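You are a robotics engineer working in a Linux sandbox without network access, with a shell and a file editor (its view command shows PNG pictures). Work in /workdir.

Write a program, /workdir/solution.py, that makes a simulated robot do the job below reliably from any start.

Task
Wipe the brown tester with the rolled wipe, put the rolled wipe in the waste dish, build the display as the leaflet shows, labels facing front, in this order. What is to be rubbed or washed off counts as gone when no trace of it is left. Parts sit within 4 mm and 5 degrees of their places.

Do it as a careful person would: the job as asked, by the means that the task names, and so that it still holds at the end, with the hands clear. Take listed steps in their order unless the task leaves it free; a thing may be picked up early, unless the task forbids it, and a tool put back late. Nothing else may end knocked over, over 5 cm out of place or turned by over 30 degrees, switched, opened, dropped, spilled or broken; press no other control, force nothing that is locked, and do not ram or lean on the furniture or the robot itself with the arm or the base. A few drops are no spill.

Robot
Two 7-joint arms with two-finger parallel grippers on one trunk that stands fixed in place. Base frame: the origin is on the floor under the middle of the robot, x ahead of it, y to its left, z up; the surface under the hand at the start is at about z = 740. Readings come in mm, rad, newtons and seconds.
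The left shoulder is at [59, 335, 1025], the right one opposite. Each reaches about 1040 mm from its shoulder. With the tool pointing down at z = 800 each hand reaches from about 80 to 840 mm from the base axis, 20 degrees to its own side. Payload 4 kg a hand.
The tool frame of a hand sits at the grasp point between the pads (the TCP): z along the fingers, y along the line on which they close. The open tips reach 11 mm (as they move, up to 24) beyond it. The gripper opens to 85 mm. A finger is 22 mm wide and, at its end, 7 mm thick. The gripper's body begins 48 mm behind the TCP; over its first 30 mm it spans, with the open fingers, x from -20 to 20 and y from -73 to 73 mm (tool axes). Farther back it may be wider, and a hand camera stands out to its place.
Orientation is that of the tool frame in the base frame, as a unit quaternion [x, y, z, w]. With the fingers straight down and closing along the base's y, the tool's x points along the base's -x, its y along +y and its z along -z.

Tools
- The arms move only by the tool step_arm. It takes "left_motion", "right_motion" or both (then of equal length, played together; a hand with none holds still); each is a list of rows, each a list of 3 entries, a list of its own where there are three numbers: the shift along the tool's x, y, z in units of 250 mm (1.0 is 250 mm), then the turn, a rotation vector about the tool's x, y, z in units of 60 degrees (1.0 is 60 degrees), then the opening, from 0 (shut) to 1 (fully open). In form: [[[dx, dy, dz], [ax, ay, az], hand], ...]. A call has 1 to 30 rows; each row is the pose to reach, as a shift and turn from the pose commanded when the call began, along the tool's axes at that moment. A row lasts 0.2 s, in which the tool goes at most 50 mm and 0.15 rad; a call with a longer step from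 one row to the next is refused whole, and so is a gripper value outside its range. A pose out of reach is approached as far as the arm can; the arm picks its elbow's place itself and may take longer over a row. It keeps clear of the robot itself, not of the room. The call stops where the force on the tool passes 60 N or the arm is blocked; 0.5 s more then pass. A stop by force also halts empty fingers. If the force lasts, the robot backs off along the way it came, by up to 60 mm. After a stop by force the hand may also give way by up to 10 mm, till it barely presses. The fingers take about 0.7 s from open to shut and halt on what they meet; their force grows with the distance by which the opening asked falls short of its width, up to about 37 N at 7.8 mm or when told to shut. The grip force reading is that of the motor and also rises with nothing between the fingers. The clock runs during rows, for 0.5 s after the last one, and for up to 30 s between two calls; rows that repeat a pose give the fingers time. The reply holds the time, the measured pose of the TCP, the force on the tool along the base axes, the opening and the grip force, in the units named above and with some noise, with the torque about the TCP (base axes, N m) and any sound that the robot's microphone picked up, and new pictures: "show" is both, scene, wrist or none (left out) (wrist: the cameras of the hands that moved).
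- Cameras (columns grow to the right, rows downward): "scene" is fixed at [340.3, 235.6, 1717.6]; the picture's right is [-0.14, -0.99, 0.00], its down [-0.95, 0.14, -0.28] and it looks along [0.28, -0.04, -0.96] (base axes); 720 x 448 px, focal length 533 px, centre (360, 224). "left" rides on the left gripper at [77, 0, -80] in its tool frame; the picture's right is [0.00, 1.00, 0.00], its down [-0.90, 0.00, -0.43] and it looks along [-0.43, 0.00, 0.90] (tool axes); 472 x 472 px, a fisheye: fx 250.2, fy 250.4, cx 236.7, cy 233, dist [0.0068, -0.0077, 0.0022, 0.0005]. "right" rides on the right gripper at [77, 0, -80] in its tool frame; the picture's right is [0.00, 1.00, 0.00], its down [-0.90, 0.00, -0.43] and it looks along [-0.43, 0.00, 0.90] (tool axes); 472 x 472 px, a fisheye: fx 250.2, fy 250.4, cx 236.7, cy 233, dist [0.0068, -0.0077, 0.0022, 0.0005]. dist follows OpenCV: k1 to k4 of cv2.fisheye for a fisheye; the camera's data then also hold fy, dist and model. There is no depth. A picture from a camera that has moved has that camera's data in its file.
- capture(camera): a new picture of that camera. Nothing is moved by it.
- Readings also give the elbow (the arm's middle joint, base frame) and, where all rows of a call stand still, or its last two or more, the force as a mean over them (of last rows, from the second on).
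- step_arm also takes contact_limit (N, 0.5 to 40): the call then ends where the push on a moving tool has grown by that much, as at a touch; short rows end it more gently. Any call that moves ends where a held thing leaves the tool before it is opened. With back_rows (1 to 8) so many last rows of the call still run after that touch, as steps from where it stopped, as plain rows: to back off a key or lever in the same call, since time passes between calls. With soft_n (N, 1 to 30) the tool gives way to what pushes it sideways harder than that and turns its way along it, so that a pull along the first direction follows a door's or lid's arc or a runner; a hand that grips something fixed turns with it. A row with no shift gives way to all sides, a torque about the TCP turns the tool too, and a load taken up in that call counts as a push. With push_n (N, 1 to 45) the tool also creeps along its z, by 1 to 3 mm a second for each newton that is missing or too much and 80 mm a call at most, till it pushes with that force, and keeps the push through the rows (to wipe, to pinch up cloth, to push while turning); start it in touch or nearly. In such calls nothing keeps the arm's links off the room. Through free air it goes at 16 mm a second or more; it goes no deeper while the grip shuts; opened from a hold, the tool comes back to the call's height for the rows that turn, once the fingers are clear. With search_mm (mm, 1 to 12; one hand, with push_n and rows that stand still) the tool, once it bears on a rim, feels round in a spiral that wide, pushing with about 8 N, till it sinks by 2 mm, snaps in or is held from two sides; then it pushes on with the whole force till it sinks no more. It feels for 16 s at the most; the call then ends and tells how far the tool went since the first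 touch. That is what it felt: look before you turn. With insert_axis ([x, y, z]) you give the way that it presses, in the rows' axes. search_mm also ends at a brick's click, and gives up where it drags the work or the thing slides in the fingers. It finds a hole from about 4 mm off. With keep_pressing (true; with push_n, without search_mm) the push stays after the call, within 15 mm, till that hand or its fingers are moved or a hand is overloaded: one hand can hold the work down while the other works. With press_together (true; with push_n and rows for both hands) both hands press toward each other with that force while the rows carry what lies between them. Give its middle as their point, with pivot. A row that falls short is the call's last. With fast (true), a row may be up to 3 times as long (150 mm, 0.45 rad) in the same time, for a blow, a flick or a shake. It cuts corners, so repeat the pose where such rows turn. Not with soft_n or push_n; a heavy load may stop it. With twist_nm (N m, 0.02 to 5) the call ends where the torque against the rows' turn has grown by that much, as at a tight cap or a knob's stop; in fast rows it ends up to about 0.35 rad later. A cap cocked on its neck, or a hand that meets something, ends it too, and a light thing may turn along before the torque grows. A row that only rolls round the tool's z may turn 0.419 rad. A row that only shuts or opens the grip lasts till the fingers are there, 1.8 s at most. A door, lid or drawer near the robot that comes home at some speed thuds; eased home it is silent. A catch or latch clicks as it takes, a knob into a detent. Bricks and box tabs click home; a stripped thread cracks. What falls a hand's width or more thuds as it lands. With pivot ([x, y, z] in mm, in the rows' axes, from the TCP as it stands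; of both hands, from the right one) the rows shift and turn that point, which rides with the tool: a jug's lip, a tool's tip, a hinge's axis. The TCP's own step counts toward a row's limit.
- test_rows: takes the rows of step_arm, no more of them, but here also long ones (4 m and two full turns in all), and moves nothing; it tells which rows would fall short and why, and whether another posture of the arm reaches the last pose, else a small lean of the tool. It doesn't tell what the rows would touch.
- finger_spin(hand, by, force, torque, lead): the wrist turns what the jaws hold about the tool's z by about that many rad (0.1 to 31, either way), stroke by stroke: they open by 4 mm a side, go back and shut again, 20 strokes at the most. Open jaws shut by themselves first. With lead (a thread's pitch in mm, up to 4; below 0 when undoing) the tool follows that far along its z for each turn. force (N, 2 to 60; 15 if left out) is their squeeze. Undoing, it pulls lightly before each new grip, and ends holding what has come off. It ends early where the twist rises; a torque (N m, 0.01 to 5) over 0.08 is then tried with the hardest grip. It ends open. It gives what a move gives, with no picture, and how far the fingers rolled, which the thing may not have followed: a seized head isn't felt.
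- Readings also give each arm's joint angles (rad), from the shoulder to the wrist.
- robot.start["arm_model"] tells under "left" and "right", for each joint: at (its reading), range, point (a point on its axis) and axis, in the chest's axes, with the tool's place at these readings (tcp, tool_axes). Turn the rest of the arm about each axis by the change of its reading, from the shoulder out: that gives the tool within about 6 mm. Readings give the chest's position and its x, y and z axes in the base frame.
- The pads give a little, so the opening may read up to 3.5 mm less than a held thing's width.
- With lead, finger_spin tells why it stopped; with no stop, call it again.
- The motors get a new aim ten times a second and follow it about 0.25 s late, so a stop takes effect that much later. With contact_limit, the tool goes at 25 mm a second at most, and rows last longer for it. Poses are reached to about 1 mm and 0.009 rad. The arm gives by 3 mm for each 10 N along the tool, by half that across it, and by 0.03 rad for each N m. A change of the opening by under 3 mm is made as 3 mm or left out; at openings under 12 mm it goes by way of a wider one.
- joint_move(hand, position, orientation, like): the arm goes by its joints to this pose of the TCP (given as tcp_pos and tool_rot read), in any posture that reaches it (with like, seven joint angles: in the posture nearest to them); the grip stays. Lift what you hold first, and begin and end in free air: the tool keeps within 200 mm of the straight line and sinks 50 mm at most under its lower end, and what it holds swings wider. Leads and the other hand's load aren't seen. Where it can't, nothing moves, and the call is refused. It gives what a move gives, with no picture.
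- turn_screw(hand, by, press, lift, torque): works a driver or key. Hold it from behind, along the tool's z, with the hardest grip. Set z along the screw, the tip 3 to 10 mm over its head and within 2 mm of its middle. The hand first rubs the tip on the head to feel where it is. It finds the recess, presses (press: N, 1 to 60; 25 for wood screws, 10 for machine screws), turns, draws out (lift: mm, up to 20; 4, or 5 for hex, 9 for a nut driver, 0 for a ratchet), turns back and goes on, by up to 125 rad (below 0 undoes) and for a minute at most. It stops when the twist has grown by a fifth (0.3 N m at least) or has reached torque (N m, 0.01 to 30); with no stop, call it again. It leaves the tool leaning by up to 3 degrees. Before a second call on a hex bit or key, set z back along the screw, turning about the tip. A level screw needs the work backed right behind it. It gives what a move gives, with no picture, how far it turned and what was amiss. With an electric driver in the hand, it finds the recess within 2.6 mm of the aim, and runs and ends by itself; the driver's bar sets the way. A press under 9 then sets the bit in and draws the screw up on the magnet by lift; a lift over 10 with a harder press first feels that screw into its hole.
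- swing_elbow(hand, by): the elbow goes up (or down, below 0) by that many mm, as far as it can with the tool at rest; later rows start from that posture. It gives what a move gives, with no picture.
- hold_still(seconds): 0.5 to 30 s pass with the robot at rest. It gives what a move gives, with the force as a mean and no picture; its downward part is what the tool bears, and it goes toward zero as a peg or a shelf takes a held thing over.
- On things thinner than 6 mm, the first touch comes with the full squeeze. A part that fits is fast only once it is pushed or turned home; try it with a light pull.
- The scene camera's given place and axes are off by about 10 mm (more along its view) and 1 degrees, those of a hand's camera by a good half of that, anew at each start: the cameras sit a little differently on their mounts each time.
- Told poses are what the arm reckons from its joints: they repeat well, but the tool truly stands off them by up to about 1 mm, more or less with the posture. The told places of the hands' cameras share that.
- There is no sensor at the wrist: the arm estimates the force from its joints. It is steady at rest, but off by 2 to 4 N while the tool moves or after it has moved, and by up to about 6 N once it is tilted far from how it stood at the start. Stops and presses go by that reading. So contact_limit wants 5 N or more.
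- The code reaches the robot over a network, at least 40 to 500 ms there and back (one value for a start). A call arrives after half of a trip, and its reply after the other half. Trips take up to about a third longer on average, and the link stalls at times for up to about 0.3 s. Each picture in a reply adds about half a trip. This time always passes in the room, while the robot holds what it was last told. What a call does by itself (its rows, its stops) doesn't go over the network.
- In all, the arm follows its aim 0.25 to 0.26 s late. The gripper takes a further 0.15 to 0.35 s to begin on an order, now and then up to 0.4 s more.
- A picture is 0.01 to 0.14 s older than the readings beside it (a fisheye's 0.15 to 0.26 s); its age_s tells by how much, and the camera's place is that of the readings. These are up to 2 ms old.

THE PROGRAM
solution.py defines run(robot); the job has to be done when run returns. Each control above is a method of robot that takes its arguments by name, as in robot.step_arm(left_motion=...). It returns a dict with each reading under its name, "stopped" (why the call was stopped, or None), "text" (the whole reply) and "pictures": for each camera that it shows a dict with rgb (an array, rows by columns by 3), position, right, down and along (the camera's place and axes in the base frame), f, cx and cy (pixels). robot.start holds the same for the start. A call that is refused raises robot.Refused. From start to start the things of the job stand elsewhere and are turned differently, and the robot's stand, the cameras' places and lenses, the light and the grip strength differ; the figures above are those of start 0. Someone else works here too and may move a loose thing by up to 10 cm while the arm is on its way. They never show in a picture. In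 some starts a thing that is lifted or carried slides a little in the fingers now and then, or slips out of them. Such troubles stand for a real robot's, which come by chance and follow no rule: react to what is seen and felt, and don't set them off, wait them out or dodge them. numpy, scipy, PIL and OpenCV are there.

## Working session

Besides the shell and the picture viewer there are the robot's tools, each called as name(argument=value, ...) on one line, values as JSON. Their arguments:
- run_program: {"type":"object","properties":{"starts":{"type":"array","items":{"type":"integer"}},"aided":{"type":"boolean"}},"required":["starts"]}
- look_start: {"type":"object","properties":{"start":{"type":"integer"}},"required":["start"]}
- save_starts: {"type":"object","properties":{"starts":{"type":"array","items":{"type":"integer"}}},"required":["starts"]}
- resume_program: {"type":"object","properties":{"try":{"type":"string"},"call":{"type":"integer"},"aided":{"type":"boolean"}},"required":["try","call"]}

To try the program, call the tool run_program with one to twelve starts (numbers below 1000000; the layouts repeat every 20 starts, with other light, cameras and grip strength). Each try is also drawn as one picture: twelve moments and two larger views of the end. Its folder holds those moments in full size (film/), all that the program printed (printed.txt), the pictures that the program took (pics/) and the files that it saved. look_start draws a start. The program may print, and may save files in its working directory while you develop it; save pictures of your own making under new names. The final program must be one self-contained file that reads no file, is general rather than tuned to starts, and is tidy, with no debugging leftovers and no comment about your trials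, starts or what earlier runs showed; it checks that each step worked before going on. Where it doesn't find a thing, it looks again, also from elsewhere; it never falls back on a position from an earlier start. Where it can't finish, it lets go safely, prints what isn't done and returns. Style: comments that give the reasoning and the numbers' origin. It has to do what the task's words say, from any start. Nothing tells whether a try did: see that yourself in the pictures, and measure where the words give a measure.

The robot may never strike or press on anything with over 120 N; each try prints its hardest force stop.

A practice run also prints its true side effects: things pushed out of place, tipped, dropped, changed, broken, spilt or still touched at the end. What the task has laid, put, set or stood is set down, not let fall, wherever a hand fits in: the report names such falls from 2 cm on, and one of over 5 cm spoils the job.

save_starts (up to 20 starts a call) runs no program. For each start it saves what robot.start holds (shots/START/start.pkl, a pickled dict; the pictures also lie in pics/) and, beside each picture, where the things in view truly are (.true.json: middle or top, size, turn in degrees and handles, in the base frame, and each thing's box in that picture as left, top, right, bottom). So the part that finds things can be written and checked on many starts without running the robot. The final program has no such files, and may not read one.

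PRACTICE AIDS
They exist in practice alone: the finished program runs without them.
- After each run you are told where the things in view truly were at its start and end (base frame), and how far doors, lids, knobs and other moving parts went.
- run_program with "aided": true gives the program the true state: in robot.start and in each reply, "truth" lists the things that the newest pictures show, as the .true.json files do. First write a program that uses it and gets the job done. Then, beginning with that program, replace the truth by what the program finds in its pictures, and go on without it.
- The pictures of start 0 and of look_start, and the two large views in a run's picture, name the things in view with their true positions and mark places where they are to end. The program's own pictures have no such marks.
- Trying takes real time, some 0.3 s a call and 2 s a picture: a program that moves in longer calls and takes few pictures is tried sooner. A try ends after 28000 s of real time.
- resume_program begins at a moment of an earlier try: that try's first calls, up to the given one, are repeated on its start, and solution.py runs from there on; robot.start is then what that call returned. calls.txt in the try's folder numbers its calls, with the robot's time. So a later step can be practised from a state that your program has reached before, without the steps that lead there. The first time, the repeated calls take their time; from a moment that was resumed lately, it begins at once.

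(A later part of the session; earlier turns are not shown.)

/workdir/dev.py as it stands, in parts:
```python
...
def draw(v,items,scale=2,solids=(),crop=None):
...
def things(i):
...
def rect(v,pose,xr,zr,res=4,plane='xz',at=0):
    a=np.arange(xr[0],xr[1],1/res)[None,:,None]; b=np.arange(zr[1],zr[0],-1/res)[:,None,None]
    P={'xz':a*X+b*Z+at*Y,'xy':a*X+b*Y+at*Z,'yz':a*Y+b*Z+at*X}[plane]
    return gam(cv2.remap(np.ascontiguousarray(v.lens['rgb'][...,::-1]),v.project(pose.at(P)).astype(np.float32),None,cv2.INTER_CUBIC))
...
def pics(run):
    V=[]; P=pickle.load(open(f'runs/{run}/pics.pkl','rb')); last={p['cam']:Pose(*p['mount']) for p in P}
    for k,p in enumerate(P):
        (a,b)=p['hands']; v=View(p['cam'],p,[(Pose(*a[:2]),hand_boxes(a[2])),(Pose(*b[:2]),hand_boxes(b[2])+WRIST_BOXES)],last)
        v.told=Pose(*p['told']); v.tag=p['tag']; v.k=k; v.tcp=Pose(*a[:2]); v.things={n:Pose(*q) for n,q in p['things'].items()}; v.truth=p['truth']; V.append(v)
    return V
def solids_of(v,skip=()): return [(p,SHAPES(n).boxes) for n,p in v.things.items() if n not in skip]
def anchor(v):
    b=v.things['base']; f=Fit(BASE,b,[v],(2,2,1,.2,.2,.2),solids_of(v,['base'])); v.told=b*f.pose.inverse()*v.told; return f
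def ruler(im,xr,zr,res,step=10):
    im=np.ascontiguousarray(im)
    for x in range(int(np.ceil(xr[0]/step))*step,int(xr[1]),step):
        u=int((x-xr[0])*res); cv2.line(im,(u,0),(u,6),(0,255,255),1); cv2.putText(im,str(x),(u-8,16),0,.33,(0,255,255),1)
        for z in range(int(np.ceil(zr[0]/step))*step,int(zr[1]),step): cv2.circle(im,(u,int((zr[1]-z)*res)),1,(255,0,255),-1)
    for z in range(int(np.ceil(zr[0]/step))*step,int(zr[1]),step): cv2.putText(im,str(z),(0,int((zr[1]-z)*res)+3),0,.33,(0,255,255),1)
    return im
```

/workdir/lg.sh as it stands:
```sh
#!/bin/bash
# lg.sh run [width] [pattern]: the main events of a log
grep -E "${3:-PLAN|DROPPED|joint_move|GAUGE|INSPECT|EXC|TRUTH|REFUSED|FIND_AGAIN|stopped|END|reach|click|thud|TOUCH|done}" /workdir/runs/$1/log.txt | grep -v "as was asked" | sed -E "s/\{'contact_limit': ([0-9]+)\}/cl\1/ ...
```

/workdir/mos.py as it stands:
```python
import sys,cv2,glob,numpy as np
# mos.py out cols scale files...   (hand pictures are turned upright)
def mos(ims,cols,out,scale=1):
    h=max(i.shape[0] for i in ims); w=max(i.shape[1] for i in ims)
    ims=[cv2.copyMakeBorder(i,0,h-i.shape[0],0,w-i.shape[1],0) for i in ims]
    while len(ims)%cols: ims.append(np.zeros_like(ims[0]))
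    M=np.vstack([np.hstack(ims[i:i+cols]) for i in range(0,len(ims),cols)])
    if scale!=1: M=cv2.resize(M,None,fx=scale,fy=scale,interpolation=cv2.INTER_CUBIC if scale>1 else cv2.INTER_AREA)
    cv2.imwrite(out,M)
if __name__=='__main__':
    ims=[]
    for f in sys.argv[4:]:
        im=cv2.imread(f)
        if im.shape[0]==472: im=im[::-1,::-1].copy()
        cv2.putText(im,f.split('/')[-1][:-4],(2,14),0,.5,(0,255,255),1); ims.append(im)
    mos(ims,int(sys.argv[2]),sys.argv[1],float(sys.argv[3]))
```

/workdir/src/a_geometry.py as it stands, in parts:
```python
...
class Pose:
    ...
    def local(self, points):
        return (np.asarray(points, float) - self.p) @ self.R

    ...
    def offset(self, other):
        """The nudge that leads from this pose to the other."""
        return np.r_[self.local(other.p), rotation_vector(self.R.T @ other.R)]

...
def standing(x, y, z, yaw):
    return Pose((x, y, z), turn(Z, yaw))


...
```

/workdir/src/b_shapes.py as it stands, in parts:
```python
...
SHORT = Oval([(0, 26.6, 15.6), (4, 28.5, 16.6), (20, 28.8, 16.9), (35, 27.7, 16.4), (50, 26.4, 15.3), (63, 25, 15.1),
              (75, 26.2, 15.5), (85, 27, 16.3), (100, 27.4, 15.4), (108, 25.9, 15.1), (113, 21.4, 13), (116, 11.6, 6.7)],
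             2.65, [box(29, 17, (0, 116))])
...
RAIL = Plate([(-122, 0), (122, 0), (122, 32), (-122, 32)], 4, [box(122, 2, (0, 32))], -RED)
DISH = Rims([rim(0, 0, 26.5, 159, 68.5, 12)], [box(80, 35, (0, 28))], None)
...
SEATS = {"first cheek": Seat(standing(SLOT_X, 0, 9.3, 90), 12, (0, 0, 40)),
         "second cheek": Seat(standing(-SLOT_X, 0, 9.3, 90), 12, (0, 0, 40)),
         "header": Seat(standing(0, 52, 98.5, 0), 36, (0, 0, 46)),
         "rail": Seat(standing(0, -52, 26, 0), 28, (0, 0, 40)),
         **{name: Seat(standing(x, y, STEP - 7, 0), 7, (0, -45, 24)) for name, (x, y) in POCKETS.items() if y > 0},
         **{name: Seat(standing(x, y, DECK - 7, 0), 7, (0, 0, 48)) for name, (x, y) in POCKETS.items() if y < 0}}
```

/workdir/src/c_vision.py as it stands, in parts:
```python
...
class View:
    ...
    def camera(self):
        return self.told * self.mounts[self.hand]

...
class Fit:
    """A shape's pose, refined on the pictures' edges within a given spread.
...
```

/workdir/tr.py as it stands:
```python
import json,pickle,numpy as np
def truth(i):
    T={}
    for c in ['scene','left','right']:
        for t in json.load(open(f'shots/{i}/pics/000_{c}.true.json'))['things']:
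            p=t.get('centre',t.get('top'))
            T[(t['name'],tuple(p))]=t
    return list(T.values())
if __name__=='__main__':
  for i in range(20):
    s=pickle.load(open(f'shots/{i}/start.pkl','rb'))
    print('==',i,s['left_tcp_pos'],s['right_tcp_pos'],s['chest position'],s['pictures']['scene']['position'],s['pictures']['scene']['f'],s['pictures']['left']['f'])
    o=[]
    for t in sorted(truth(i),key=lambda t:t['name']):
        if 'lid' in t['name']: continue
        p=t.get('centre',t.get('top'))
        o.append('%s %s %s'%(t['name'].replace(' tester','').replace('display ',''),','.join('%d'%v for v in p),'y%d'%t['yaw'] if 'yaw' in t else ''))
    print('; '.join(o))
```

```bash
cd /workdir; cat > t35.py <<'E'
from dev import *
V=pics('021_start39')
v=V[49]
a=draw(v,[(DISH,v.things['dish'])],3,crop=330)
v=V[50]
b=draw(v,[],3,crop=330)
cv2.imwrite('v/a.png',np.hstack([a,b]))
for t in V[49].truth:
    if 'dish' in t['name'] or 'wipe' in t['name']: print(t)
E
python3 t35.py; for s in 11 20 22 25; do echo == $s; ./lg.sh 021_start$s 170 "EXC|DROPPED|REFUSED|stopped|STAND|done" | head -12; done
```

```text
{'name': 'rolled wipe', 'centre': [543.0, -317.0, 757.0], 'corners': [[532.0, -262.0, 756.0], [530.0, -362.0, 756.0], [559.0, -361.0, 753.0], [556.0, -262.0, 755.0]], 'top_z': 768.0, 'own_corners': [[543.0, -264.0, 764.0], [538.0, -285.0, 762.0], [552.0, -288.0, 749.0], [555.0, -262.0, 752.0]], 'lies_open': 0.11}
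{'name': 'display dish', 'top': [512.0, 294.0, 752.0], 'size': [154.0, 64.0], 'yaw': -97.0}
{'name': 'waste dish', 'centre': [512.0, 294.0, 762.0], 'size': [160.0, 70.0, 28.0], 'yaw': -97.0, 'tilt': 0, 'foot_top_z': [748.0, 776.0]}
== 11
#66 STAND_AT_STATION (507.0 111.4 740.0 y-31.0 t0.0)
#70 STAND_AT_STATION (507.0 111.4 740.0 y-31.0 t0.0)
#100 WIPE_LID done
#100 STAND_AT_STATION (507.0 111.4 740.0 y-31.0 t0.0)
#117 EXC in watch Trouble the brown tester is not seen well in the fingers
#117 EXC in wipe_sides Trouble the brown tester is not seen well in the fingers
#117 RECOVER done
#128 STAND_AT_STATION (507.0 111.4 740.0 y-31.0 t0.0)
#183 EXC in touch Trouble the wipe doesn't meet the tester where it should
#183 EXC in wipe_sides Trouble the wipe doesn't meet the tester where it should
#184 RECOVER done
#184 EXC in stand_at_station NoWay the right arm has no free way to [508. 112. 870.]
== 20
#68 STAND_AT_STATION (507.0 130.2 740.0 y-31.0 t0.0)
#73 STAND_AT_STATION (507.0 130.2 740.0 y-31.0 t0.0)
#89 EXC in wipe_lid NoWay the right arm fell short of its aim
#90 RECOVER done
#90 STAND_AT_STATION (507.0 130.2 740.0 y-31.0 t0.0)
#90 STAND_AT_STATION (507.0 130.2 740.0 y-31.0 t0.0)
#96 EXC in wipe_lid NoWay the right arm fell short of its aim
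#97 RECOVER done
#97 STAND_AT_STATION (507.0 130.2 740.0 y-31.0 t0.0)
#97 STAND_AT_STATION (507.0 130.2 740.0 y-31.0 t0.0)
#120 WIPE_LID done
#120 STAND_AT_STATION (507.0 130.2 740.0 y-31.0 t0.0)
== 22
#70 STAND_AT_STATION (507.0 119.9 740.0 y-45.0 t0.0)
#74 STAND_AT_STATION (507.0 119.9 740.0 y-45.0 t0.0)
#106 WIPE_LID done
#106 STAND_AT_STATION (507.0 119.9 740.0 y-45.0 t0.0)
#148 EXC in touch Trouble the wipe doesn't meet the tester where it should
#148 EXC in wipe_sides Trouble the wipe doesn't meet the tester where it should
#149 RECOVER done
#150 EXC in stand_at_station NoWay the right arm fell short of its aim
#150 EXC in wipe_sides NoWay the right arm fell short of its aim
#151 recover/lift L3 [554.2 162.8 853.2] o0.0 F[ 0.9 -0.2 -1. ] q[-0.6 1.4 -1.5 1.4 0.8 1.2 0. ] stops so far: 1 | stopped in row 3 (left hand): the arm was blocked (hand
#151 EXC in recover Trouble stopped in row 3 (left hand): the arm was blocked (hand on the other arm); the commanded pose is now the measured one
#152 EXC in recover NoWay the right arm fell short of its aim
== 25
#74 STAND_AT_STATION (507.0 120.0 740.0 y-45.0 t0.0)
#79 STAND_AT_STATION (507.0 120.0 740.0 y-45.0 t0.0)
#109 WIPE_LID done
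#109 STAND_AT_STATION (507.0 120.0 740.0 y-45.0 t0.0)
#152 EXC in touch Trouble the wipe doesn't meet the tester where it should
#152 EXC in wipe_sides Trouble the wipe doesn't meet the tester where it should
#153 RECOVER done
#154 EXC in stand_at_station NoWay the right arm fell short of its aim
#154 EXC in wipe_sides NoWay the right arm fell short of its aim
#155 recover/lift L3 [542.3 148.5 867.6] o0.0 F[ 0.3 0.8 -1.9] q[-0.6 1.4 -1.6 1.5 0.8 1.2 -0.1] stops so far: 1 | stopped in row 3 (left hand): the arm was blocked (hand
#155 EXC in recover Trouble stopped in row 3 (left hand): the arm was blocked (hand on the other arm); the commanded pose is now the measured one
#157 EXC in recover NoWay the right arm fell short of its aim
```

View /workdir/v/a.png

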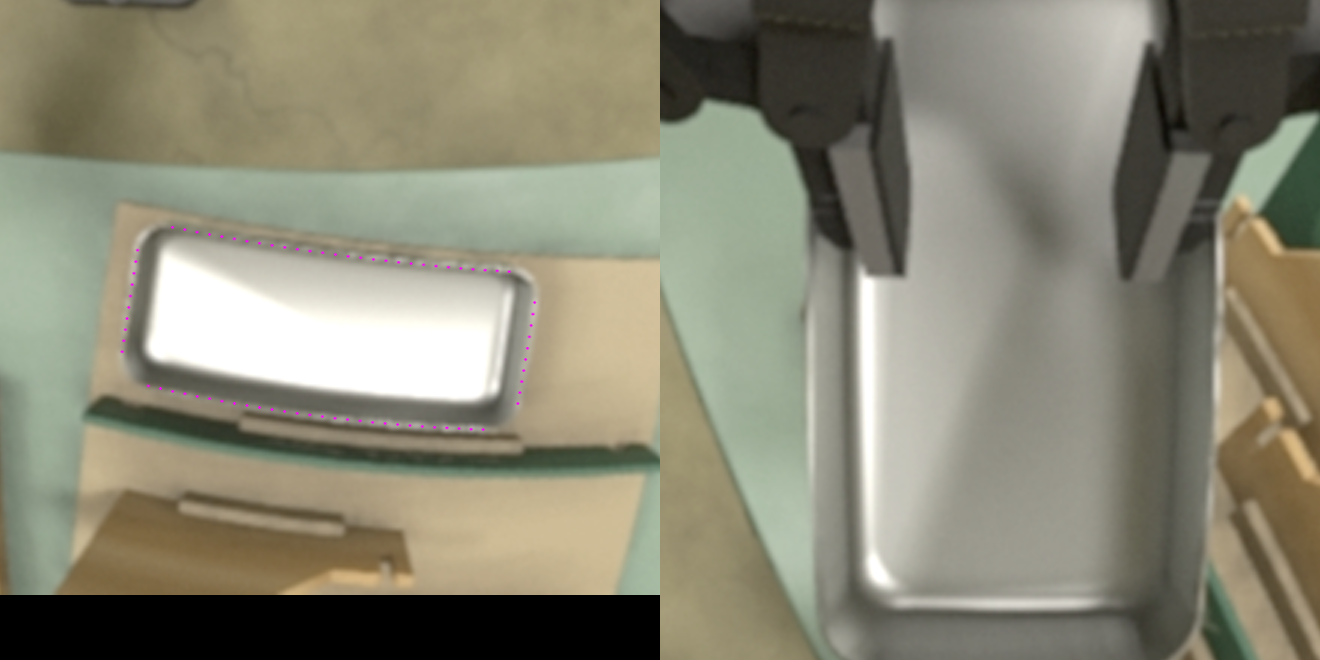

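```bash
cd /workdir; awk '/#106 WIPE_LID/,/#151 /' runs/021_start22/log.txt | grep -v "pic [0-9]* [lr]" | sed -E "s/\{'contact_limit': ([0-9]+)\}/cl\1/; s/ +/ /g; s/stops so far.*stopped/STOP/; s/^ ?[0-9.]+ //; s/brown tester//" | cut -c1-175
```

```text
#106 WIPE_LID done
#106 STAND_AT_STATION (507.0 119.9 740.0 y-45.0 t0.0)
#107 travel/move L2 [506.7 292.3 952.1] o0.0 F[-0.4 -1.8 -0.2] q[-0.9 1.3 -1.8 1.6 0.9 1.4 0.8] 
#108 travel/move R2 [506.5 120. 916.7] o71.8 F[0.1 1.2 0.4] q[ 0.7 0.9 -0.1 0.9 0.1 1.4 -0. ] 
#109 hover/lean_into R4 [506.4 120. 916.7] o71.8 F[0.1 1.1 0.5] q[ 0.7 0.9 -0.1 0.9 0.1 1.4 -0. ] 
#110 travel/move R2 [506.5 120. 916.7] o71.8 F[0.2 1.3 0.4] q[ 0.7 0.9 -0.1 0.9 0.1 1.4 -0. ] 
#111 FIT grasp/refit SHORT [31] sup 0.67 n 138 (506.8 120.9 740.4 y-42.9 t0.4) d [-0.7 0.1 0.1 -0. 0. 1.8]
#111 FIT grasp/refit SHORT [23, 24, 28, 29, 31] sup 0.57 n 627 (506.7 120.6 739.7 y-44.0 t0.5) d [-0.5 -0.2 -0.6 0. 0. 0.7]
#112 grasp/move cl12 R5 [506.2 120.3 855.6] o71.8 F[ 1.7 0.6 -0.1] q[ 0.7 0.9 -0.1 1. 0.1 1.2 -0. ] 
#113 FIT grasp/refit SHORT [32] sup 0.66 n 142 (506.6 120.4 740.0 y-43.0 t0.5) d [ 0. -0.2 0.2 -0. 0. 1. ]
#113 FIT grasp/refit SHORT [23, 24, 28, 29, 31, 32] sup 0.59 n 769 (506.6 120.4 739.5 y-43.4 t0.5) d [ 0. -0.2 -0.2 0.1 0. 0.7]
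#114 settle/move R2 [506.3 120.3 855.9] o71.8 F[ 1.5 0.4 -0.1] q[ 0.7 0.9 -0.1 1. 0.1 1.2 -0. ] 
#115 settle/move R2 [506.1 119.5 855.3] o71.8 F[ 1.7 0. -0.2] q[ 0.7 0.9 -0.1 1. 0.1 1.2 -0. ] 
#116 grasp/set_opening R1 [506.1 119.3 855.3] o54.7 F[ 1.7 0.2 -0.3] q[ 0.7 0.9 -0.1 1. 0.1 1.2 -0. ] 
#117 wipe_sides/lift R2 [505.6 119.3 885.5] o54.7 F[ 2.4 1.3 -1.9] q[ 0.7 0.9 -0.1 1. 0.1 1.3 -0. ] 
#117 TRUTH  [506.0, 120.0, 793.0] -43.0 -> [505.0, 120.0, 823.0] -43.0 tilt 0
#118 lean_into/travel R5 [507.4 119.5 895.5] o54.7 F[ 1.4 2. -2.3] q[ 0.8 0.9 -0.1 0.9 0.1 1.3 -0.2] 
#118 TRUTH  [505.0, 120.0, 823.0] -43.0 -> [507.0, 120.0, 833.0] -57.0 tilt 0
#119 wipe_sides/lean_into R8 [443.8 56. 853.1] o54.7 F[0. 1.5 0.6] q[ 0.8 0.6 0.1 2.3 0.1 -0.7 -0.3] 
#119 TRUTH  [507.0, 120.0, 833.0] -57.0 -> [477.0, 90.0, 812.0] -53.0 tilt 48
#120 wipe_sides/travel L14 [470.8 195.5 870.8] o0.0 F[-1.1 2.9 -0.5] q[-0.4 1.3 -1.4 1.2 0.6 1.7 0.1] 
#121 wipe_sides/roll_to R5 [444.3 56.5 853.1] o54.7 F[-2.1 1.1 0.4] q[ 0.5 0.7 -0.4 2.3 -0.3 -0.7 -1.4] 
#121 TRUTH  [478.0, 90.0, 813.0] -53.0 -> [477.0, 91.0, 813.0] -154.0 tilt 51
#122 FIT watch/refit SHORT [33] sup 0.63 n 110 (505.4 122.0 780.3 y-152.4 t50.4) d [-0.5 -2.6 0.3 -1.6 -0.1 0.7]
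#122 WATCH GAUGE pic 33 slide [-0.7 0.8 0.2 0.1 1.6 0.7]
#123 wipe_sides/rub_side L4 [542. 131.2 847.2] o0.0 F[-1.6 0.8 -1.1] q[-0.6 1.4 -1.4 1.4 0.7 1.2 0. ] R4 [445.2 53.9 834.6] o54.7 F[-2. 1.7 2.6] q[ 0.5 0.8 -0.4 2.3 -0.2 -0.8 
#123 TRUTH  [477.0, 92.0, 814.0] -154.0 -> [478.0, 89.0, 795.0] -154.0 tilt 51
#124 touch/move L3 [528.1 124. 828.7] o0.0 F[-0.8 1.2 0.8] q[-0.6 1.4 -1.4 1.5 0.7 1.1 0. ] 
#125 touch/move cl7 L10 [520.7 120.6 819.5] o0.0 F[-0.4 0.4 1.5] q[-0.6 1.4 -1.4 1.5 0.7 1. -0. ] stopped in row 10 (left hand): the force on the tool changed by as much as wa
#125 TOUCH depth 2.5
#126 wipe_sides/rub_side L30 [489.4 87.7 853.8] o0.0 F[-0.4 1.5 -0.4] q[-0.6 1.4 -1.4 1.6 0.7 1. -0.1] 
#127 wipe_sides/rub_side L18 [518.3 118.7 819.4] o0.0 F[-1.2 1. -1.3] q[-0.6 1.4 -1.4 1.5 0.7 1.1 -0. ] 
#128 wipe_sides/rub_side L30 [489.6 87.5 855.8] o0.0 F[-0.1 0.3 -1.4] q[-0.6 1.4 -1.4 1.6 0.7 1. -0.1] R30 [444.3 54. 835.4] o54.7 F[-2.2 2. 1.5] q[ 0.5 0.8 -0.4 2.3 -0.2 -0.8
#129 wipe_sides/rub_side L6 [470.8 195.2 871.9] o0.0 F[-0.4 0.9 -0.1] q[-0.4 1.3 -1.4 1.2 0.6 1.7 0.1] 
#130 rub_side/lift R2 [444.3 53.9 855.6] o54.7 F[-0.9 0.9 0. ] q[ 0.4 0.7 -0.4 2.3 -0.3 -0.7 -1.4] 
#130 TRUTH  [475.0, 91.0, 796.0] -153.0 -> [475.0, 90.0, 816.0] -153.0 tilt 50
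#131 FIT watch/refit SHORT [34] sup 0.68 n 109 (501.7 122.2 783.7 y-152.0 t50.5) d [-0.3 -4.3 0.9 -2.6 -0.1 0.2]
#131 WATCH GAUGE pic 34 slide [-1.7 1.3 1.1 0.2 4.3 0.9]
#132 wipe_sides/roll_to R5 [444.3 53.6 855.9] o54.7 F[-2.6 1.9 0.2] q[ 0.8 0.6 0.1 2.3 0.1 -0.7 -0.3] 
#132 TRUTH  [475.0, 90.0, 816.0] -153.0 -> [475.0, 86.0, 813.0] -53.0 tilt 45
#133 FIT watch/refit SHORT [35] sup 0.63 n 128 (503.6 114.2 778.1 y-52.1 t46.7) d [1.2 2.9 0.1 1.3 0.1 0.3]
#133 WATCH GAUGE pic 35 slide [-1.9 -0.1 1.2 0.1 2.9 1.2]
#134 wipe_sides/rub_side L5 [535.2 128.5 831. ] o0.0 F[-0.1 1.5 -2. ] q[-0.6 1.4 -1.4 1.5 0.7 1.1 0. ] R5 [445.8 58. 830. ] o54.7 F[-1.9 2.7 2.9] q[ 0.8 0.7 0.1 2.3 0.1 -0.8 -
#134 TRUTH  [475.0, 86.0, 813.0] -53.0 -> [478.0, 91.0, 788.0] -53.0 tilt 46
#135 touch/move L3 [520.3 121. 812.5] o0.0 F[ 0.9 1.2 -0.7] q[-0.6 1.5 -1.4 1.5 0.7 1.1 -0. ] 
#136 touch/move cl7 L10 [512.8 117.7 803.6] o0.0 F[1.3 1.4 0.1] q[-0.6 1.5 -1.4 1.6 0.8 1. -0. ] stopped in row 10 (left hand): the force on the tool changed by as much as was
#136 TOUCH depth 2.4
#137 wipe_sides/rub_side L30 [477.6 82.8 844.4] o0.0 F[ 3.7 3.3 -1.4] q[-0.6 1.4 -1.4 1.7 0.7 0.9 -0.1] 
#137 TRUTH  [477.0, 91.0, 788.0] -53.0 -> [475.0, 89.0, 787.0] -53.0 tilt 48
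#138 wipe_sides/rub_side L18 [511.1 116.1 804.2] o0.0 F[-0.8 1. 0.7] q[-0.6 1.5 -1.4 1.6 0.7 1. -0. ] 
#139 wipe_sides/rub_side L6 [470.9 195.4 872.2] o0.0 F[ 0.5 0.4 -2. ] q[-0.4 1.3 -1.4 1.2 0.6 1.7 0.1] 
#140 rub_side/lift R2 [445. 57.4 849. ] o54.3 F[-1. 2. 0.2] q[ 0.8 0.7 0.1 2.3 0.1 -0.7 -0.3] 
#140 TRUTH  [476.0, 90.0, 788.0] -53.0 -> [475.0, 89.0, 808.0] -53.0 tilt 47
#141 FIT watch/refit SHORT [36] sup 0.67 n 127 (505.2 118.1 774.0 y-52.3 t48.7) d [ 0.2 2.4 1.2 2.1 -0.2 0. ]
#141 WATCH GAUGE pic 36 slide [-0.1 0.1 2.3 0.3 0.8 1.3]
#142 wipe_sides/roll_to R5 [445.4 57.4 849.3] o54.3 F[-1.8 0.9 1. ] q[ 1.2 0.7 0.6 2.3 0.4 -0.8 0.8] 
#142 TRUTH  [476.0, 89.0, 807.0] -53.0 -> [480.0, 88.0, 810.0] 27.0 tilt 50
#143 FIT watch/refit SHORT [37] sup 0.59 n 109 (510.0 115.3 774.9 y29.4 t49.3) d [ 0. -3.9 -0.6 -1.8 0.1 0.8]
#143 WATCH GAUGE pic 37 slide [ 0.1 -0.1 1.7 0.2 2.6 2.1]
#144 wipe_sides/rub_side L4 [541. 132.7 848.4] o0.0 F[-1.3 1. -1.4] q[-0.6 1.4 -1.4 1.4 0.7 1.2 0. ] R4 [439.7 60.5 834.2] o54.3 F[-0.9 1.2 1.3] q[ 1.2 0.8 0.6 2.3 0.4 -0.8 0.
#144 TRUTH  [480.0, 88.0, 810.0] 27.0 -> [474.0, 92.0, 795.0] 27.0 tilt 50
#145 touch/move L3 [526.5 125.2 829.2] o0.0 F[0.5 0.7 0. ] q[-0.6 1.4 -1.4 1.5 0.7 1.1 0. ] 
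#146 touch/move cl7 L10 [518.1 121.6 819.2] o0.0 F[2.7 1.2 3.2] q[-0.6 1.4 -1.4 1.5 0.7 1. -0. ] 
#147 touch/move L3 [526.5 125.4 829.3] o0.0 F[-1.2 0.6 -2.1] q[-0.6 1.4 -1.4 1.5 0.7 1.1 0. ] 
#148 touch/move cl7 L10 [518.3 121.5 819.3] o0.0 F[1.8 2.1 3.5] q[-0.6 1.4 -1.4 1.5 0.7 1. -0. ] 
#148 EXC in touch Trouble the wipe doesn't meet the tester where it should
#148 EXC in wipe_sides Trouble the wipe doesn't meet the tester where it should
#149 recover/lift L3 [516.8 120.2 857. ] o0.0 F[-0.6 0.6 -2.9] q[-0.6 1.4 -1.5 1.5 0.7 1.1 -0. ] 
#149 RECOVER done
#150 place/travel R8 [484.3 104.2 872.7] o54.3 F[-27. -26.6 6.1] q[ 0.6 0.9 -0.4 1.1 0.4 1.2 1.1] 
#150 TRUTH  [474.0, 91.0, 795.0] 27.0 -> [487.0, 102.0, 812.0] 34.0 tilt 3
#150 EXC in stand_at_station NoWay the right arm fell short of its aim
#150 EXC in wipe_sides NoWay the right arm fell short of its aim
#151 recover/lift L3 [554.2 162.8 853.2] o0.0 F[ 0.9 -0.2 -1. ] q[-0.6 1.4 -1.5 1.4 0.8 1.2 0. ] STOP in row 3 (left hand): the arm was blocked (hand on the other arm); the co
```

```bash
cd /workdir; cat > sh.sh <<'E'
#!/bin/bash
# sh.sh run from to [width]: log lines of calls from..to
awk -v a=$2 -v b=$3 '{n=substr($2,2)+0; if(n>=a&&n<=b)print}' /workdir/runs/$1/log.txt | grep -v "pic [0-9]* [lr]" | grep -v "${5:-XXXX}" | sed -E "s/\{'contact_limit': ([0-9]+)\}/cl\1/; s/ +/ /g; s/stops so far.*stopped/STOP/; s/stopped in row ([0-9]+) .*as much as was asked.*/TOUCH\1/; s/^ ?[0-9.]+ //; s/ tester//; s/refit_from_two_sides/r2/; s/\[ /[/g" | cut -c1-${4:-150}
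E
chmod +x sh.sh; ./sh.sh 021_start39 209 222 130 TRUTH; echo; ./sh.sh 021_start20 84 91 190; echo; ./sh.sh 021_start11 112 118 150
```

```text
#209 put_aside/lift R2 [458.8 -15.6 899.6] o54.4 F[-1.9 -0.9 -2.2] q[-0.4 1.7 -2. 2.3 2.1 1.4 -1.1] 
#209 EXC in put_aside NoWay the right arm has no free way to [595. -183. 878.]
#209 RECOVER done
#210 put_aside/lift R2 [459.4 -15. 925. ] o54.4 F[-0.8 -1. -2.1] q[-0.3 1.6 -2. 2.3 2. 1.4 -1.1] 
#210 EXC in put_aside NoWay the right arm has no free way to [595. -183. 878.]
#210 RECOVER done
#211 put_aside/lift R2 [459.5 -15.6 949.4] o54.4 F[-1.9 -1.4 -2.9] q[-0.3 1.6 -2.1 2.2 1.9 1.4 -1.1] 
#212 place/travel R20 [592.9 -185.8 877.4] o54.4 F[-0.8 -1.6 -0.6] q[-0.3 1.2 -1.5 1.3 1.2 1.6 -1. ] 
#213 look/travel L27 [452.1 174.7 989.7] o37.2 F[-2. 0.4 0.8] q[-0.9 0.6 -1.7 2.1 1.1 0.8 -0.1] 
#214 look/travel L28 [453.8 -170.2 969.8] o37.2 F[-2.9 0.6 1.3] q[0.6 0.8 -0.9 1.9 2. 1.2 1.6] 
#216 FIT r2/anchored BASE [51] sup 0.77 n 165 (625.2 21.0 739.8 y-90.0 t0.0) d [-0.7 0.3 -0.2 -0. -0. 0. ]
#216 FIT r2/anchored BASE [52] sup 0.88 n 308 (624.3 20.9 739.4 y-89.9 t0.0) d [-0.6 -0.6 -0.6 -0. -0. 0.1]
#216 FIT r2/refit SHORT [51, 52] sup 0.56 n 240 (589.7 -188.0 765.4 y-90.8 t3.2) d [0.8 -2.5 0.2 -2.8 0.1 -1.1]
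#216 REFIT_FROM_TWO_SIDES GAUGE brown slide [-3.1 -1.4 3.7 0.4 1.9 1.2]
#217 settle/move R3 [589.6 -184.8 863.8] o54.4 F[-0.8 -1.2 -1.6] q[-0.3 1.2 -1.5 1.4 1.2 1.5 -1.1] 
#218 settle/move R2 [591.2 -183. 863.5] o54.4 F[-0.8 -1.7 -2.2] q[-0.3 1.2 -1.5 1.4 1.2 1.5 -1.1] 
#219 settle/move R2 [591.3 -183.3 864.2] o54.4 F[-0.8 -1.7 -2.4] q[-0.3 1.2 -1.5 1.4 1.2 1.5 -1.1] 
#220 place/move cl8 R3 [591.5 -183.2 862.6] o54.4 F[-0.6 -1.9 -1.7] q[-0.3 1.2 -1.5 1.4 1.2 1.5 -1.1] TOUCH3
#221 release/set_opening R1 [591.5 -183.3 862.6] o73.2 F[-0.4 -2. -1.3] q[-0.3 1.2 -1.5 1.4 1.2 1.5 -1.1] 
#222 release/lift R5 [591.4 -183.3 923.1] o73.2 F[-0.8 -0.7 -3. ] q[-0.3 1.1 -1.5 1.3 1.2 1.6 -1. ] 

#84 lean_into/travel R30 [501.3 122. 940.5] o71.2 F[-0.3 0.3 0.9] q[0.5 1.1 -1.2 0.8 1. 1.6 -0.3] 
#85 lean_into/travel R4 [501.3 122.7 872.7] o71.2 F[-0.1 -0.7 1.2] q[0.4 1.2 -1.2 0.9 1. 1.5 -0.3] 
#86 hover/lean_into R12 [501.5 122.5 872.6] o71.2 F[-3.4 -1.4 -3.2] q[-0.2 2.1 -1.7 2.2 3.1 1.1 -1. ] 
#87 travel/move R2 [501.1 122.7 872.3] o71.2 F[-3.6 -0.8 -1.7] q[-0.2 2.1 -1.7 2.2 3.1 1.1 -1. ] 
#88 FIT grasp/refit SHORT [28] sup 0.63 n 120 (507.5 130.3 741.6 y-31.1 t0.1) d [1.2 -1.8 -0.2 0. -0. 3.6]
#88 FIT grasp/refit SHORT [23, 24, 28] sup 0.56 n 387 (507.5 132.0 741.3 y-34.4 t0.1) d [0.2 -0.4 -0.6 -0. -0. 0.2]
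#89 grasp/move cl12 R5 [502.1 121.9 850.6] o71.2 F[-3.7 0.7 -2. ] q[-0.2 2.2 -1.7 2.1 3.1 1. -0.9] right hand out of reach, approached as far as the arm can: row 2 (row 2: joint 2, 5 at its 
#89 EXC in wipe_lid NoWay the right arm fell short of its aim
#90 recover/lift R3 [501.3 122.2 891. ] o71.2 F[-2.3 0. 0.7] q[-0.2 2. -1.7 2.2 3. 1.1 -1.1] 
#90 RECOVER done
#90 STAND_AT_STATION (507.0 130.2 740.0 y-31.0 t0.0)
#90 STAND_AT_STATION (507.0 130.2 740.0 y-31.0 t0.0)
#91 travel/move L2 [507.6 302.3 952.5] o0.0 F[-0.8 -2.3 -1.8] q[-0.9 1.4 -1.9 1.6 1. 1.5 0.8] 

#112 wipe_sides/lift R2 [507.3 111. 886.8] o54.7 F[-0.5 -1.1 -1.7] q[0.4 1.3 -1.6 1. 1.4 1.7 -0.3] 
#112 TRUTH brown [507.0, 109.0, 793.0] -31.0 -> [507.0, 109.0, 823.0] -31.0 tilt 0
#113 lean_into/travel R5 [507. 111.5 895.1] o54.7 F[-0.5 -0.6 -2.3] q[0.4 1.3 -1.5 0.9 1.3 1.7 -0.5] 
#113 TRUTH brown [507.0, 109.0, 823.0] -31.0 -> [506.0, 110.0, 831.0] -45.0 tilt 0
#114 wipe_sides/lean_into R8 [460.7 35.1 853.7] o54.7 F[1.3 -1.5 -3. ] q[-0.3 1.6 -1.6 2.3 2.3 1.1 -1.3] 
#114 TRUTH brown [506.0, 110.0, 831.0] -45.0 -> [483.0, 73.0, 809.0] -41.0 tilt 45
#115 wipe_sides/travel L15 [454.2 176. 871.3] o0.0 F[-0.4 0.5 0.3] q[-0.5 1.3 -1.4 1.4 0.6 1.5 -0.1] 
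#116 wipe_sides/roll_to R5 [461.6 35. 854.1] o54.7 F[0. -1.7 -2.4] q[-0.2 1.9 -2. 2.2 2.3 1.5 -2.6] 
#116 TRUTH brown [484.0, 74.0, 809.0] -41.0 -> [482.0, 78.0, 813.0] -142.0 tilt 50
#117 FIT watch/refit SHORT [33] sup 0.32 n 113 (505.3 113.1 779.0 y-141.6 t50.2) d [0.2 -2.3 -0.8 -1.2 0. -1.6]
#117 EXC in watch Trouble the brown is not seen well in the fingers
#117 EXC in wipe_sides Trouble the brown is not seen well in the fingers
#117 RECOVER done
#118 place/travel R24 [507.1 111.3 874.2] o54.7 F[-1.7 -3. -3. ] q[0.4 1.4 -1.7 1. 1.5 1.8 -0.3] 
#118 TRUTH brown [482.0, 78.0, 813.0] -142.0 -> [505.0, 106.0, 810.0] -33.0 tilt 5
```

```bash
cd /workdir; for s in 33 36 39; do echo == $s; grep -E "RAIL|INSPECT|TRUTH.*rail" runs/021_start$s/log.txt | sed -E "s/ +/ /g; s/refit_from_two_sides/r2/; s/IS_SEATED //; s/^ ?[0-9.]+ //" | grep -E "INSPECT rail|r2/refit|review/refit|INSPECT.*False" | cut -c1-150; grep -E "TRUTH.*rail" runs/021_start$s/log.txt | tail -1 | cut -c1-150; done
```

```text
== 33
#279 FIT r2/refit RAIL [67, 68] sup 0.67 n 216 (572.9 169.4 808.0 y-90.3 t0.2) d [-0.1 -0.5 0.1 0.2 0. -0.1]
#288 FIT r2/refit RAIL [69, 70] sup 0.69 n 258 (576.0 169.0 765.6 y-90.3 t5.6) d [-0.3 3. -0.1 5.4 0.4 -0.1]
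#288 INSPECT rail False off [ 0.2 3.2 -0.4 5.6 -0. -0.3]
#304 FIT r2/refit RAIL [73, 74] sup 0.61 n 215 (572.9 169.8 806.1 y-90.5 t0.4) d [-0.5 -0.4 0.8 0.2 0. -0.2]
#313 FIT r2/refit RAIL [75, 76] sup 0.63 n 213 (573.5 170.6 805.9 y-89.9 t2.1) d [-0.7 0.1 0.3 0.2 2.4 0. ]
#322 FIT r2/refit RAIL [77, 78] sup 0.65 n 214 (572.8 170.1 806.3 y-90.1 t0.6) d [-0.3 0. 0.4 0.2 0.9 -0. ]
#329 FIT r2/refit RAIL [79, 80] sup 0.67 n 211 (572.7 168.9 805.7 y-90.2 t0.9) d [-0.7 0.1 -0. 0.2 1.6 -0. ]
#338 FIT r2/refit RAIL [81, 82] sup 0.65 n 210 (572.7 169.2 805.6 y-90.0 t0.8) d [-0.6 0. 0.1 0.2 1.2 -0. ]
#345 FIT r2/refit RAIL [83, 84] sup 0.66 n 210 (572.2 169.9 806.2 y-89.7 t2.3) d [-1. 0.1 0.4 0.2 2.9 0. ]
#354 FIT r2/refit RAIL [85, 86] sup 0.67 n 209 (572.7 170.6 806.4 y-89.7 t2.0) d [-1. 0.2 0.4 0.2 2.5 -0.1]
#362 FIT r2/refit RAIL [87, 88] sup 0.70 n 210 (573.5 170.4 805.1 y-89.8 t0.3) d [ 0.1 0. -0.2 0.2 0.1 0.1]
#371 FIT r2/refit RAIL [89, 90] sup 0.73 n 258 (573.8 168.3 765.6 y-90.2 t5.2) d [ 0.2 2.4 -0.3 4.8 -0.3 -0.1]
#371 INSPECT rail False off [ 0.9 1. -0.4 5.2 -0.1 -0.2]
#385 FIT r2/refit RAIL [93, 94] sup 0.63 n 222 (572.5 169.9 806.4 y-90.0 t0.4) d [-0.6 -0.5 0.4 0.2 -0.1 -0.2]
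#392 FIT r2/refit RAIL [95, 96] sup 0.67 n 214 (572.2 169.7 805.8 y-90.0 t0.7) d [-0. 0.1 0.5 0.2 0.6 0.2]
#399 FIT r2/refit RAIL [97, 98] sup 0.71 n 258 (575.6 168.9 765.5 y-90.0 t5.8) d [-0. 3. -0.7 6.1 0.4 -0. ]
#399 INSPECT rail False off [ 0.3 2.8 -0.5 5.8 -0. 0. ]
#565 FIT review/refit RAIL [139, 140, 141, 142] sup 0.79 n 508 (573.3 169.3 765.5 y-90.0 t7.2) d [-0.4 -2.3 0.2 1.4 -0.2 0. ]
#565 INSPECT rail False off [-0.1 0.5 -0.5 7.2 -0.2 0. ]
 969.6 #394     TRUTH front rail [573.0, 170.0, 813.0] -90.0 -> [573.0, 169.0, 782.0] -90.0 tilt 1
== 36
#283 FIT r2/refit RAIL [71, 72] sup 0.71 n 206 (571.5 120.4 806.0 y-90.3 t0.6) d [-0.2 -0.7 1.2 0.3 -0.4 -0.1]
#291 FIT r2/refit RAIL [73, 74] sup 0.72 n 259 (575.9 119.4 765.3 y-89.7 t6.7) d [ 0.4 3.6 -1.1 6.6 0.1 0. ]
#291 INSPECT rail False off [ 0.7 3.1 -0.7 6.7 -0. 0.2]
#305 FIT r2/refit RAIL [77, 78] sup 0.67 n 210 (572.1 121.0 807.7 y-89.8 t0.3) d [-0.8 -0.5 1.4 0.2 -0. -0.1]
#314 FIT r2/refit RAIL [79, 80] sup 0.69 n 210 (572.7 121.4 806.0 y-90.2 t1.6) d [-0.7 0.1 0.4 0.1 2. 0.1]
#322 FIT r2/refit RAIL [81, 82] sup 0.69 n 258 (576.0 120.2 765.4 y-90.2 t6.0) d [ 0.1 3.1 -0.9 6. 0.2 -0.1]
#322 INSPECT rail False off [-0. 3.1 -0.6 6. -0.1 -0.3]
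#338 FIT r2/refit RAIL [85, 86] sup 0.70 n 203 (573.8 119.9 807.6 y-90.1 t0.4) d [-0.4 1.1 1. 0. 0.2 -0.1]
#347 FIT r2/refit RAIL [87, 88] sup 0.71 n 203 (573.2 121.6 806.4 y-89.9 t0.4) d [ 0. 0.1 0. 0.2 -0. -0.1]
#355 FIT r2/refit RAIL [89, 90] sup 0.71 n 259 (575.9 119.5 765.5 y-89.8 t6.2) d [ 0.4 3.2 -0.9 6.5 0.1 0.1]
#355 INSPECT rail False off [ 0.7 3. -0.5 6.2 -0.1 0.2]
#506 FIT review/refit RAIL [127, 128, 129, 130] sup 0.80 n 529 (573.4 120.2 765.5 y-89.8 t7.2) d [-0.7 -2.4 0.3 1. -0. 0. ]
#506 INSPECT rail False off [-0.1 0.6 -0.5 7.2 -0.1 0.2]
 944.9 #350     TRUTH front rail [572.0, 120.0, 814.0] -90.0 -> [571.0, 120.0, 782.0] -90.0 tilt 1
== 39
#308 FIT r2/refit RAIL [75, 76] sup 0.63 n 210 (573.0 21.4 806.5 y-90.0 t0.1) d [-1. -0.5 -0.4 0. 0.2 -0.2]
#316 FIT r2/refit RAIL [77, 78] sup 0.57 n 260 (573.6 20.1 765.3 y-90.0 t0.5) d [-0.3 -0.2 0.5 -0.6 0.5 -0. ]
#316 INSPECT rail True off [ 0.2 0.7 -0.7 -0.5 0.2 -0. ]
#464 FIT review/refit RAIL [113, 114, 115, 116] sup 0.75 n 519 (573.6 18.6 766.8 y-90.1 t6.9) d [ 1.5 -0. 1.5 7.4 -0.6 0. ]
#464 INSPECT rail False off [ 1.7 0.6 0.8 6.9 -0.4 -0. ]
 705.8 #311     TRUTH front rail [573.0, 20.0, 815.0] -90.0 -> [574.0, 20.0, 782.0] -90.0 tilt 0
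```

```bash
cd /workdir; cat > t35.py <<'E'
from dev import *
V=pics('021_start11'); W=pics('021_start22')
ims=[draw(v,[(SHORT,v.things['brown'])],3,crop=210) for v in (V[33],W[33],W[35])]
cv2.imwrite('v/a.png',np.hstack(ims))
E
python3 t35.py
```

```text
(no output)
```

View /workdir/v/a.png

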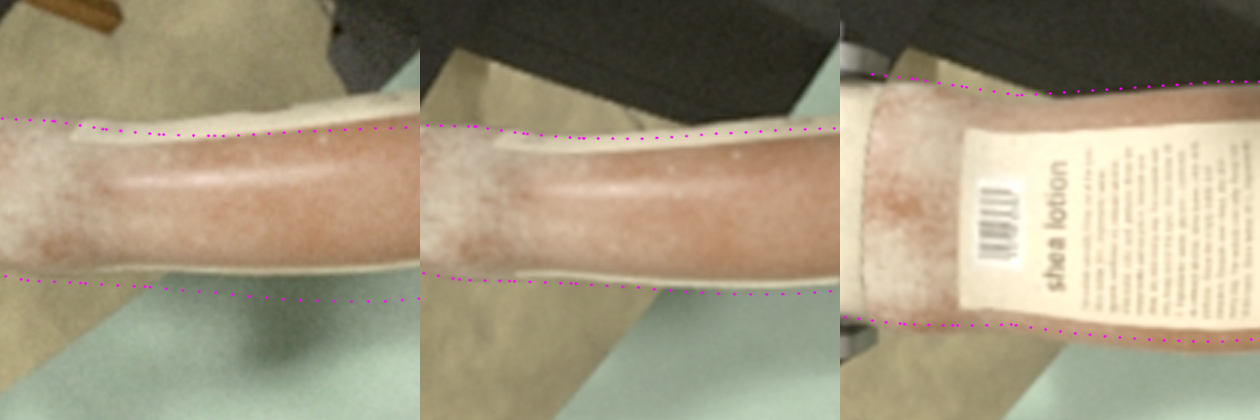

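```bash
cd /workdir; cat > t35.py <<'E'
from dev import *
V=pics('021_start33')
true=standing(573,169.5,766,-90)
ims=[]
for k in (69,70,139,142):
    v=V[k]; 
    if k!=70 or 1: anchor(v)
    a=rect(v,true,(-130,130),(-12,46),res=4.5,at=-2); ims.append(ruler(a,(-130,130),(-12,46),4.5,16))
    print(k,true.local(v.camera.p))
cv2.imwrite('v/a.png',np.vstack(ims))
E
python3 t35.py
```

```text
69 [  82.13 -228.33  109.57]
70 [ 73.74  -0.56 173.53]
139 [-220.59  -27.44  239.61]
142 [  46.6  -134.41  297.18]
```

View /workdir/v/a.png

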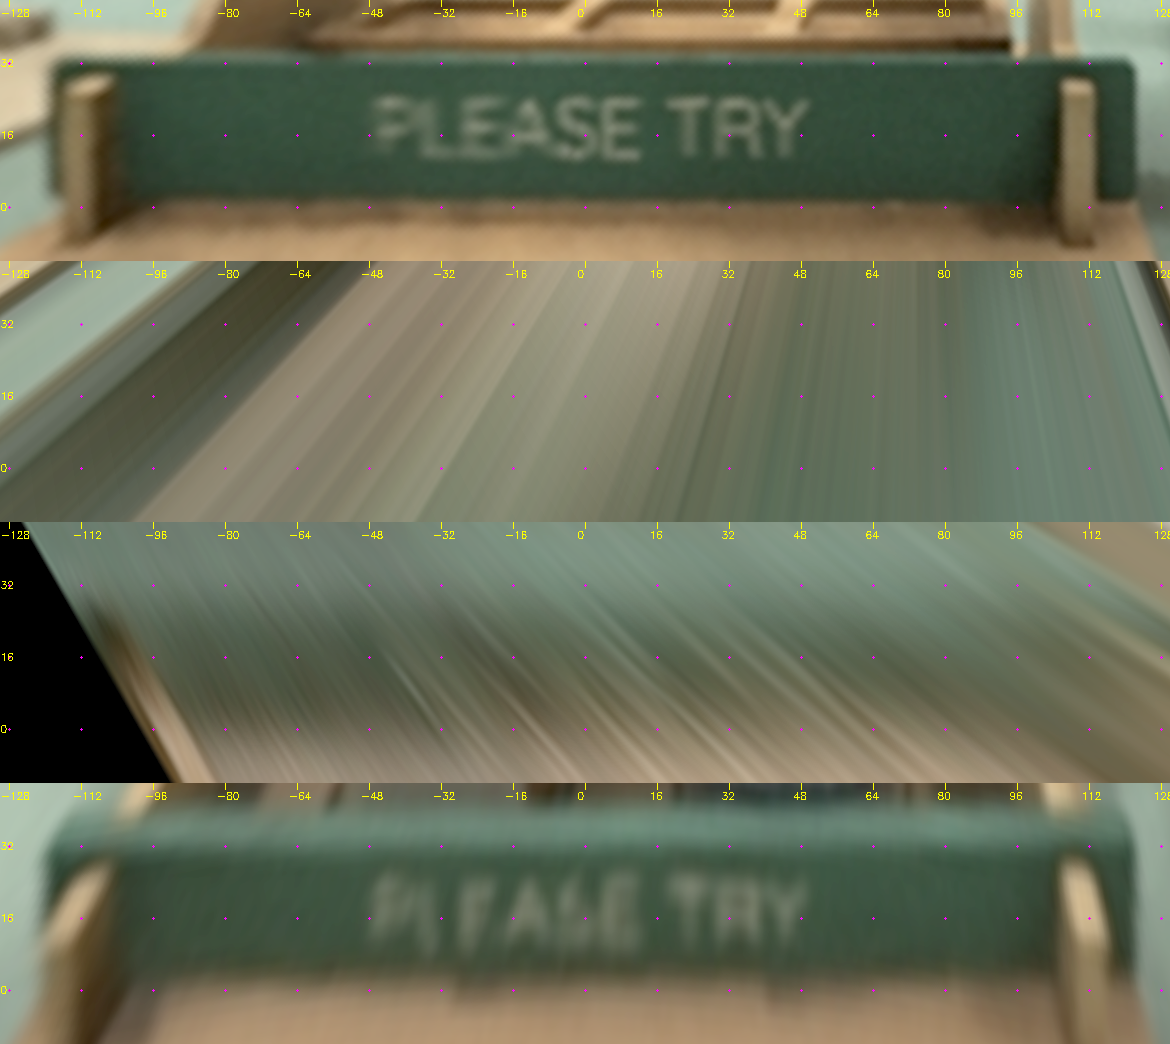

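```bash
cd /workdir; cat > t35.py <<'E'
from dev import *
for run,groups,by in (('021_start33',[(69,70),(89,90),(97,98),(139,140,141,142)],170),('021_start36',[(73,74),(81,82),(89,90),(127,128,129,130)],120),('021_start39',[(77,78),(113,114,115,116)],20)):
    V=pics(run)
    for g in groups:
        vs=[V[k] for k in g]
        for v in vs: anchor(v)
        true=vs[0].things['base']*SEATS['rail'].pose
        out=[]
        for s in (.2,.5):
            f=Fit(RAIL,true,vs,(3,3,3,s,3,3),solids_of(vs[0],['rail'])); out.append('%.2f %s'%(f.support,(true.offset(f.pose)*[1,1,1,57,57,57]).round(1)))
        print(run[-2:],*out)
E
python3 t35.py
```

```text
33 0.53 [ 0.2  0.3 -0.   0.1 -0.  -0.3] 0.54 [ 0.2  0.5  0.1  0.5 -0.  -0.3]
33 0.57 [ 1.  -1.7  0.3  0.1 -0.2 -0.1] 0.62 [ 1.  -1.   0.2  1.3 -0.2 -0.2]
33 0.53 [ 0.4 -0.2 -0.3  0.1 -0.1  0. ] 0.54 [ 0.4  0.  -0.3  0.5 -0.1  0. ]
33 0.58 [-0.4  0.4 -3.2  0.3  0.5 -0.3] 0.64 [-0.2  0.7 -3.7  1.8 -0.4 -0.5]
36 0.56 [ 0.8 -0.4 -0.4  0.1 -0.1  0.2] 0.60 [ 0.8  0.  -0.4  1.  -0.1  0.3]
36 0.56 [ 0.2  0.  -0.3  0.1 -0.2 -0.3] 0.61 [ 0.2  0.4 -0.3  1.  -0.2 -0.3]
36 0.56 [ 0.7 -0.2 -0.   0.2 -0.1  0.2] 0.58 [ 0.7  0.2  0.   0.9 -0.1  0.2]
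36 0.58 [-0.1  0.2 -3.   0.3  1.   0.1] 0.66 [ 0.   0.3 -3.6  2.1 -0.2 -0. ]
39 0.57 [ 0.2  0.7 -0.5 -0.   0.2 -0. ] 0.57 [ 0.2  0.7 -0.6 -0.2  0.2 -0. ]
39 0.58 [ 0.2  0.9 -7.6  0.  -0.7 -0.2] 0.58 [ 0.2  0.9 -7.6  0.  -0.7 -0.2]
```

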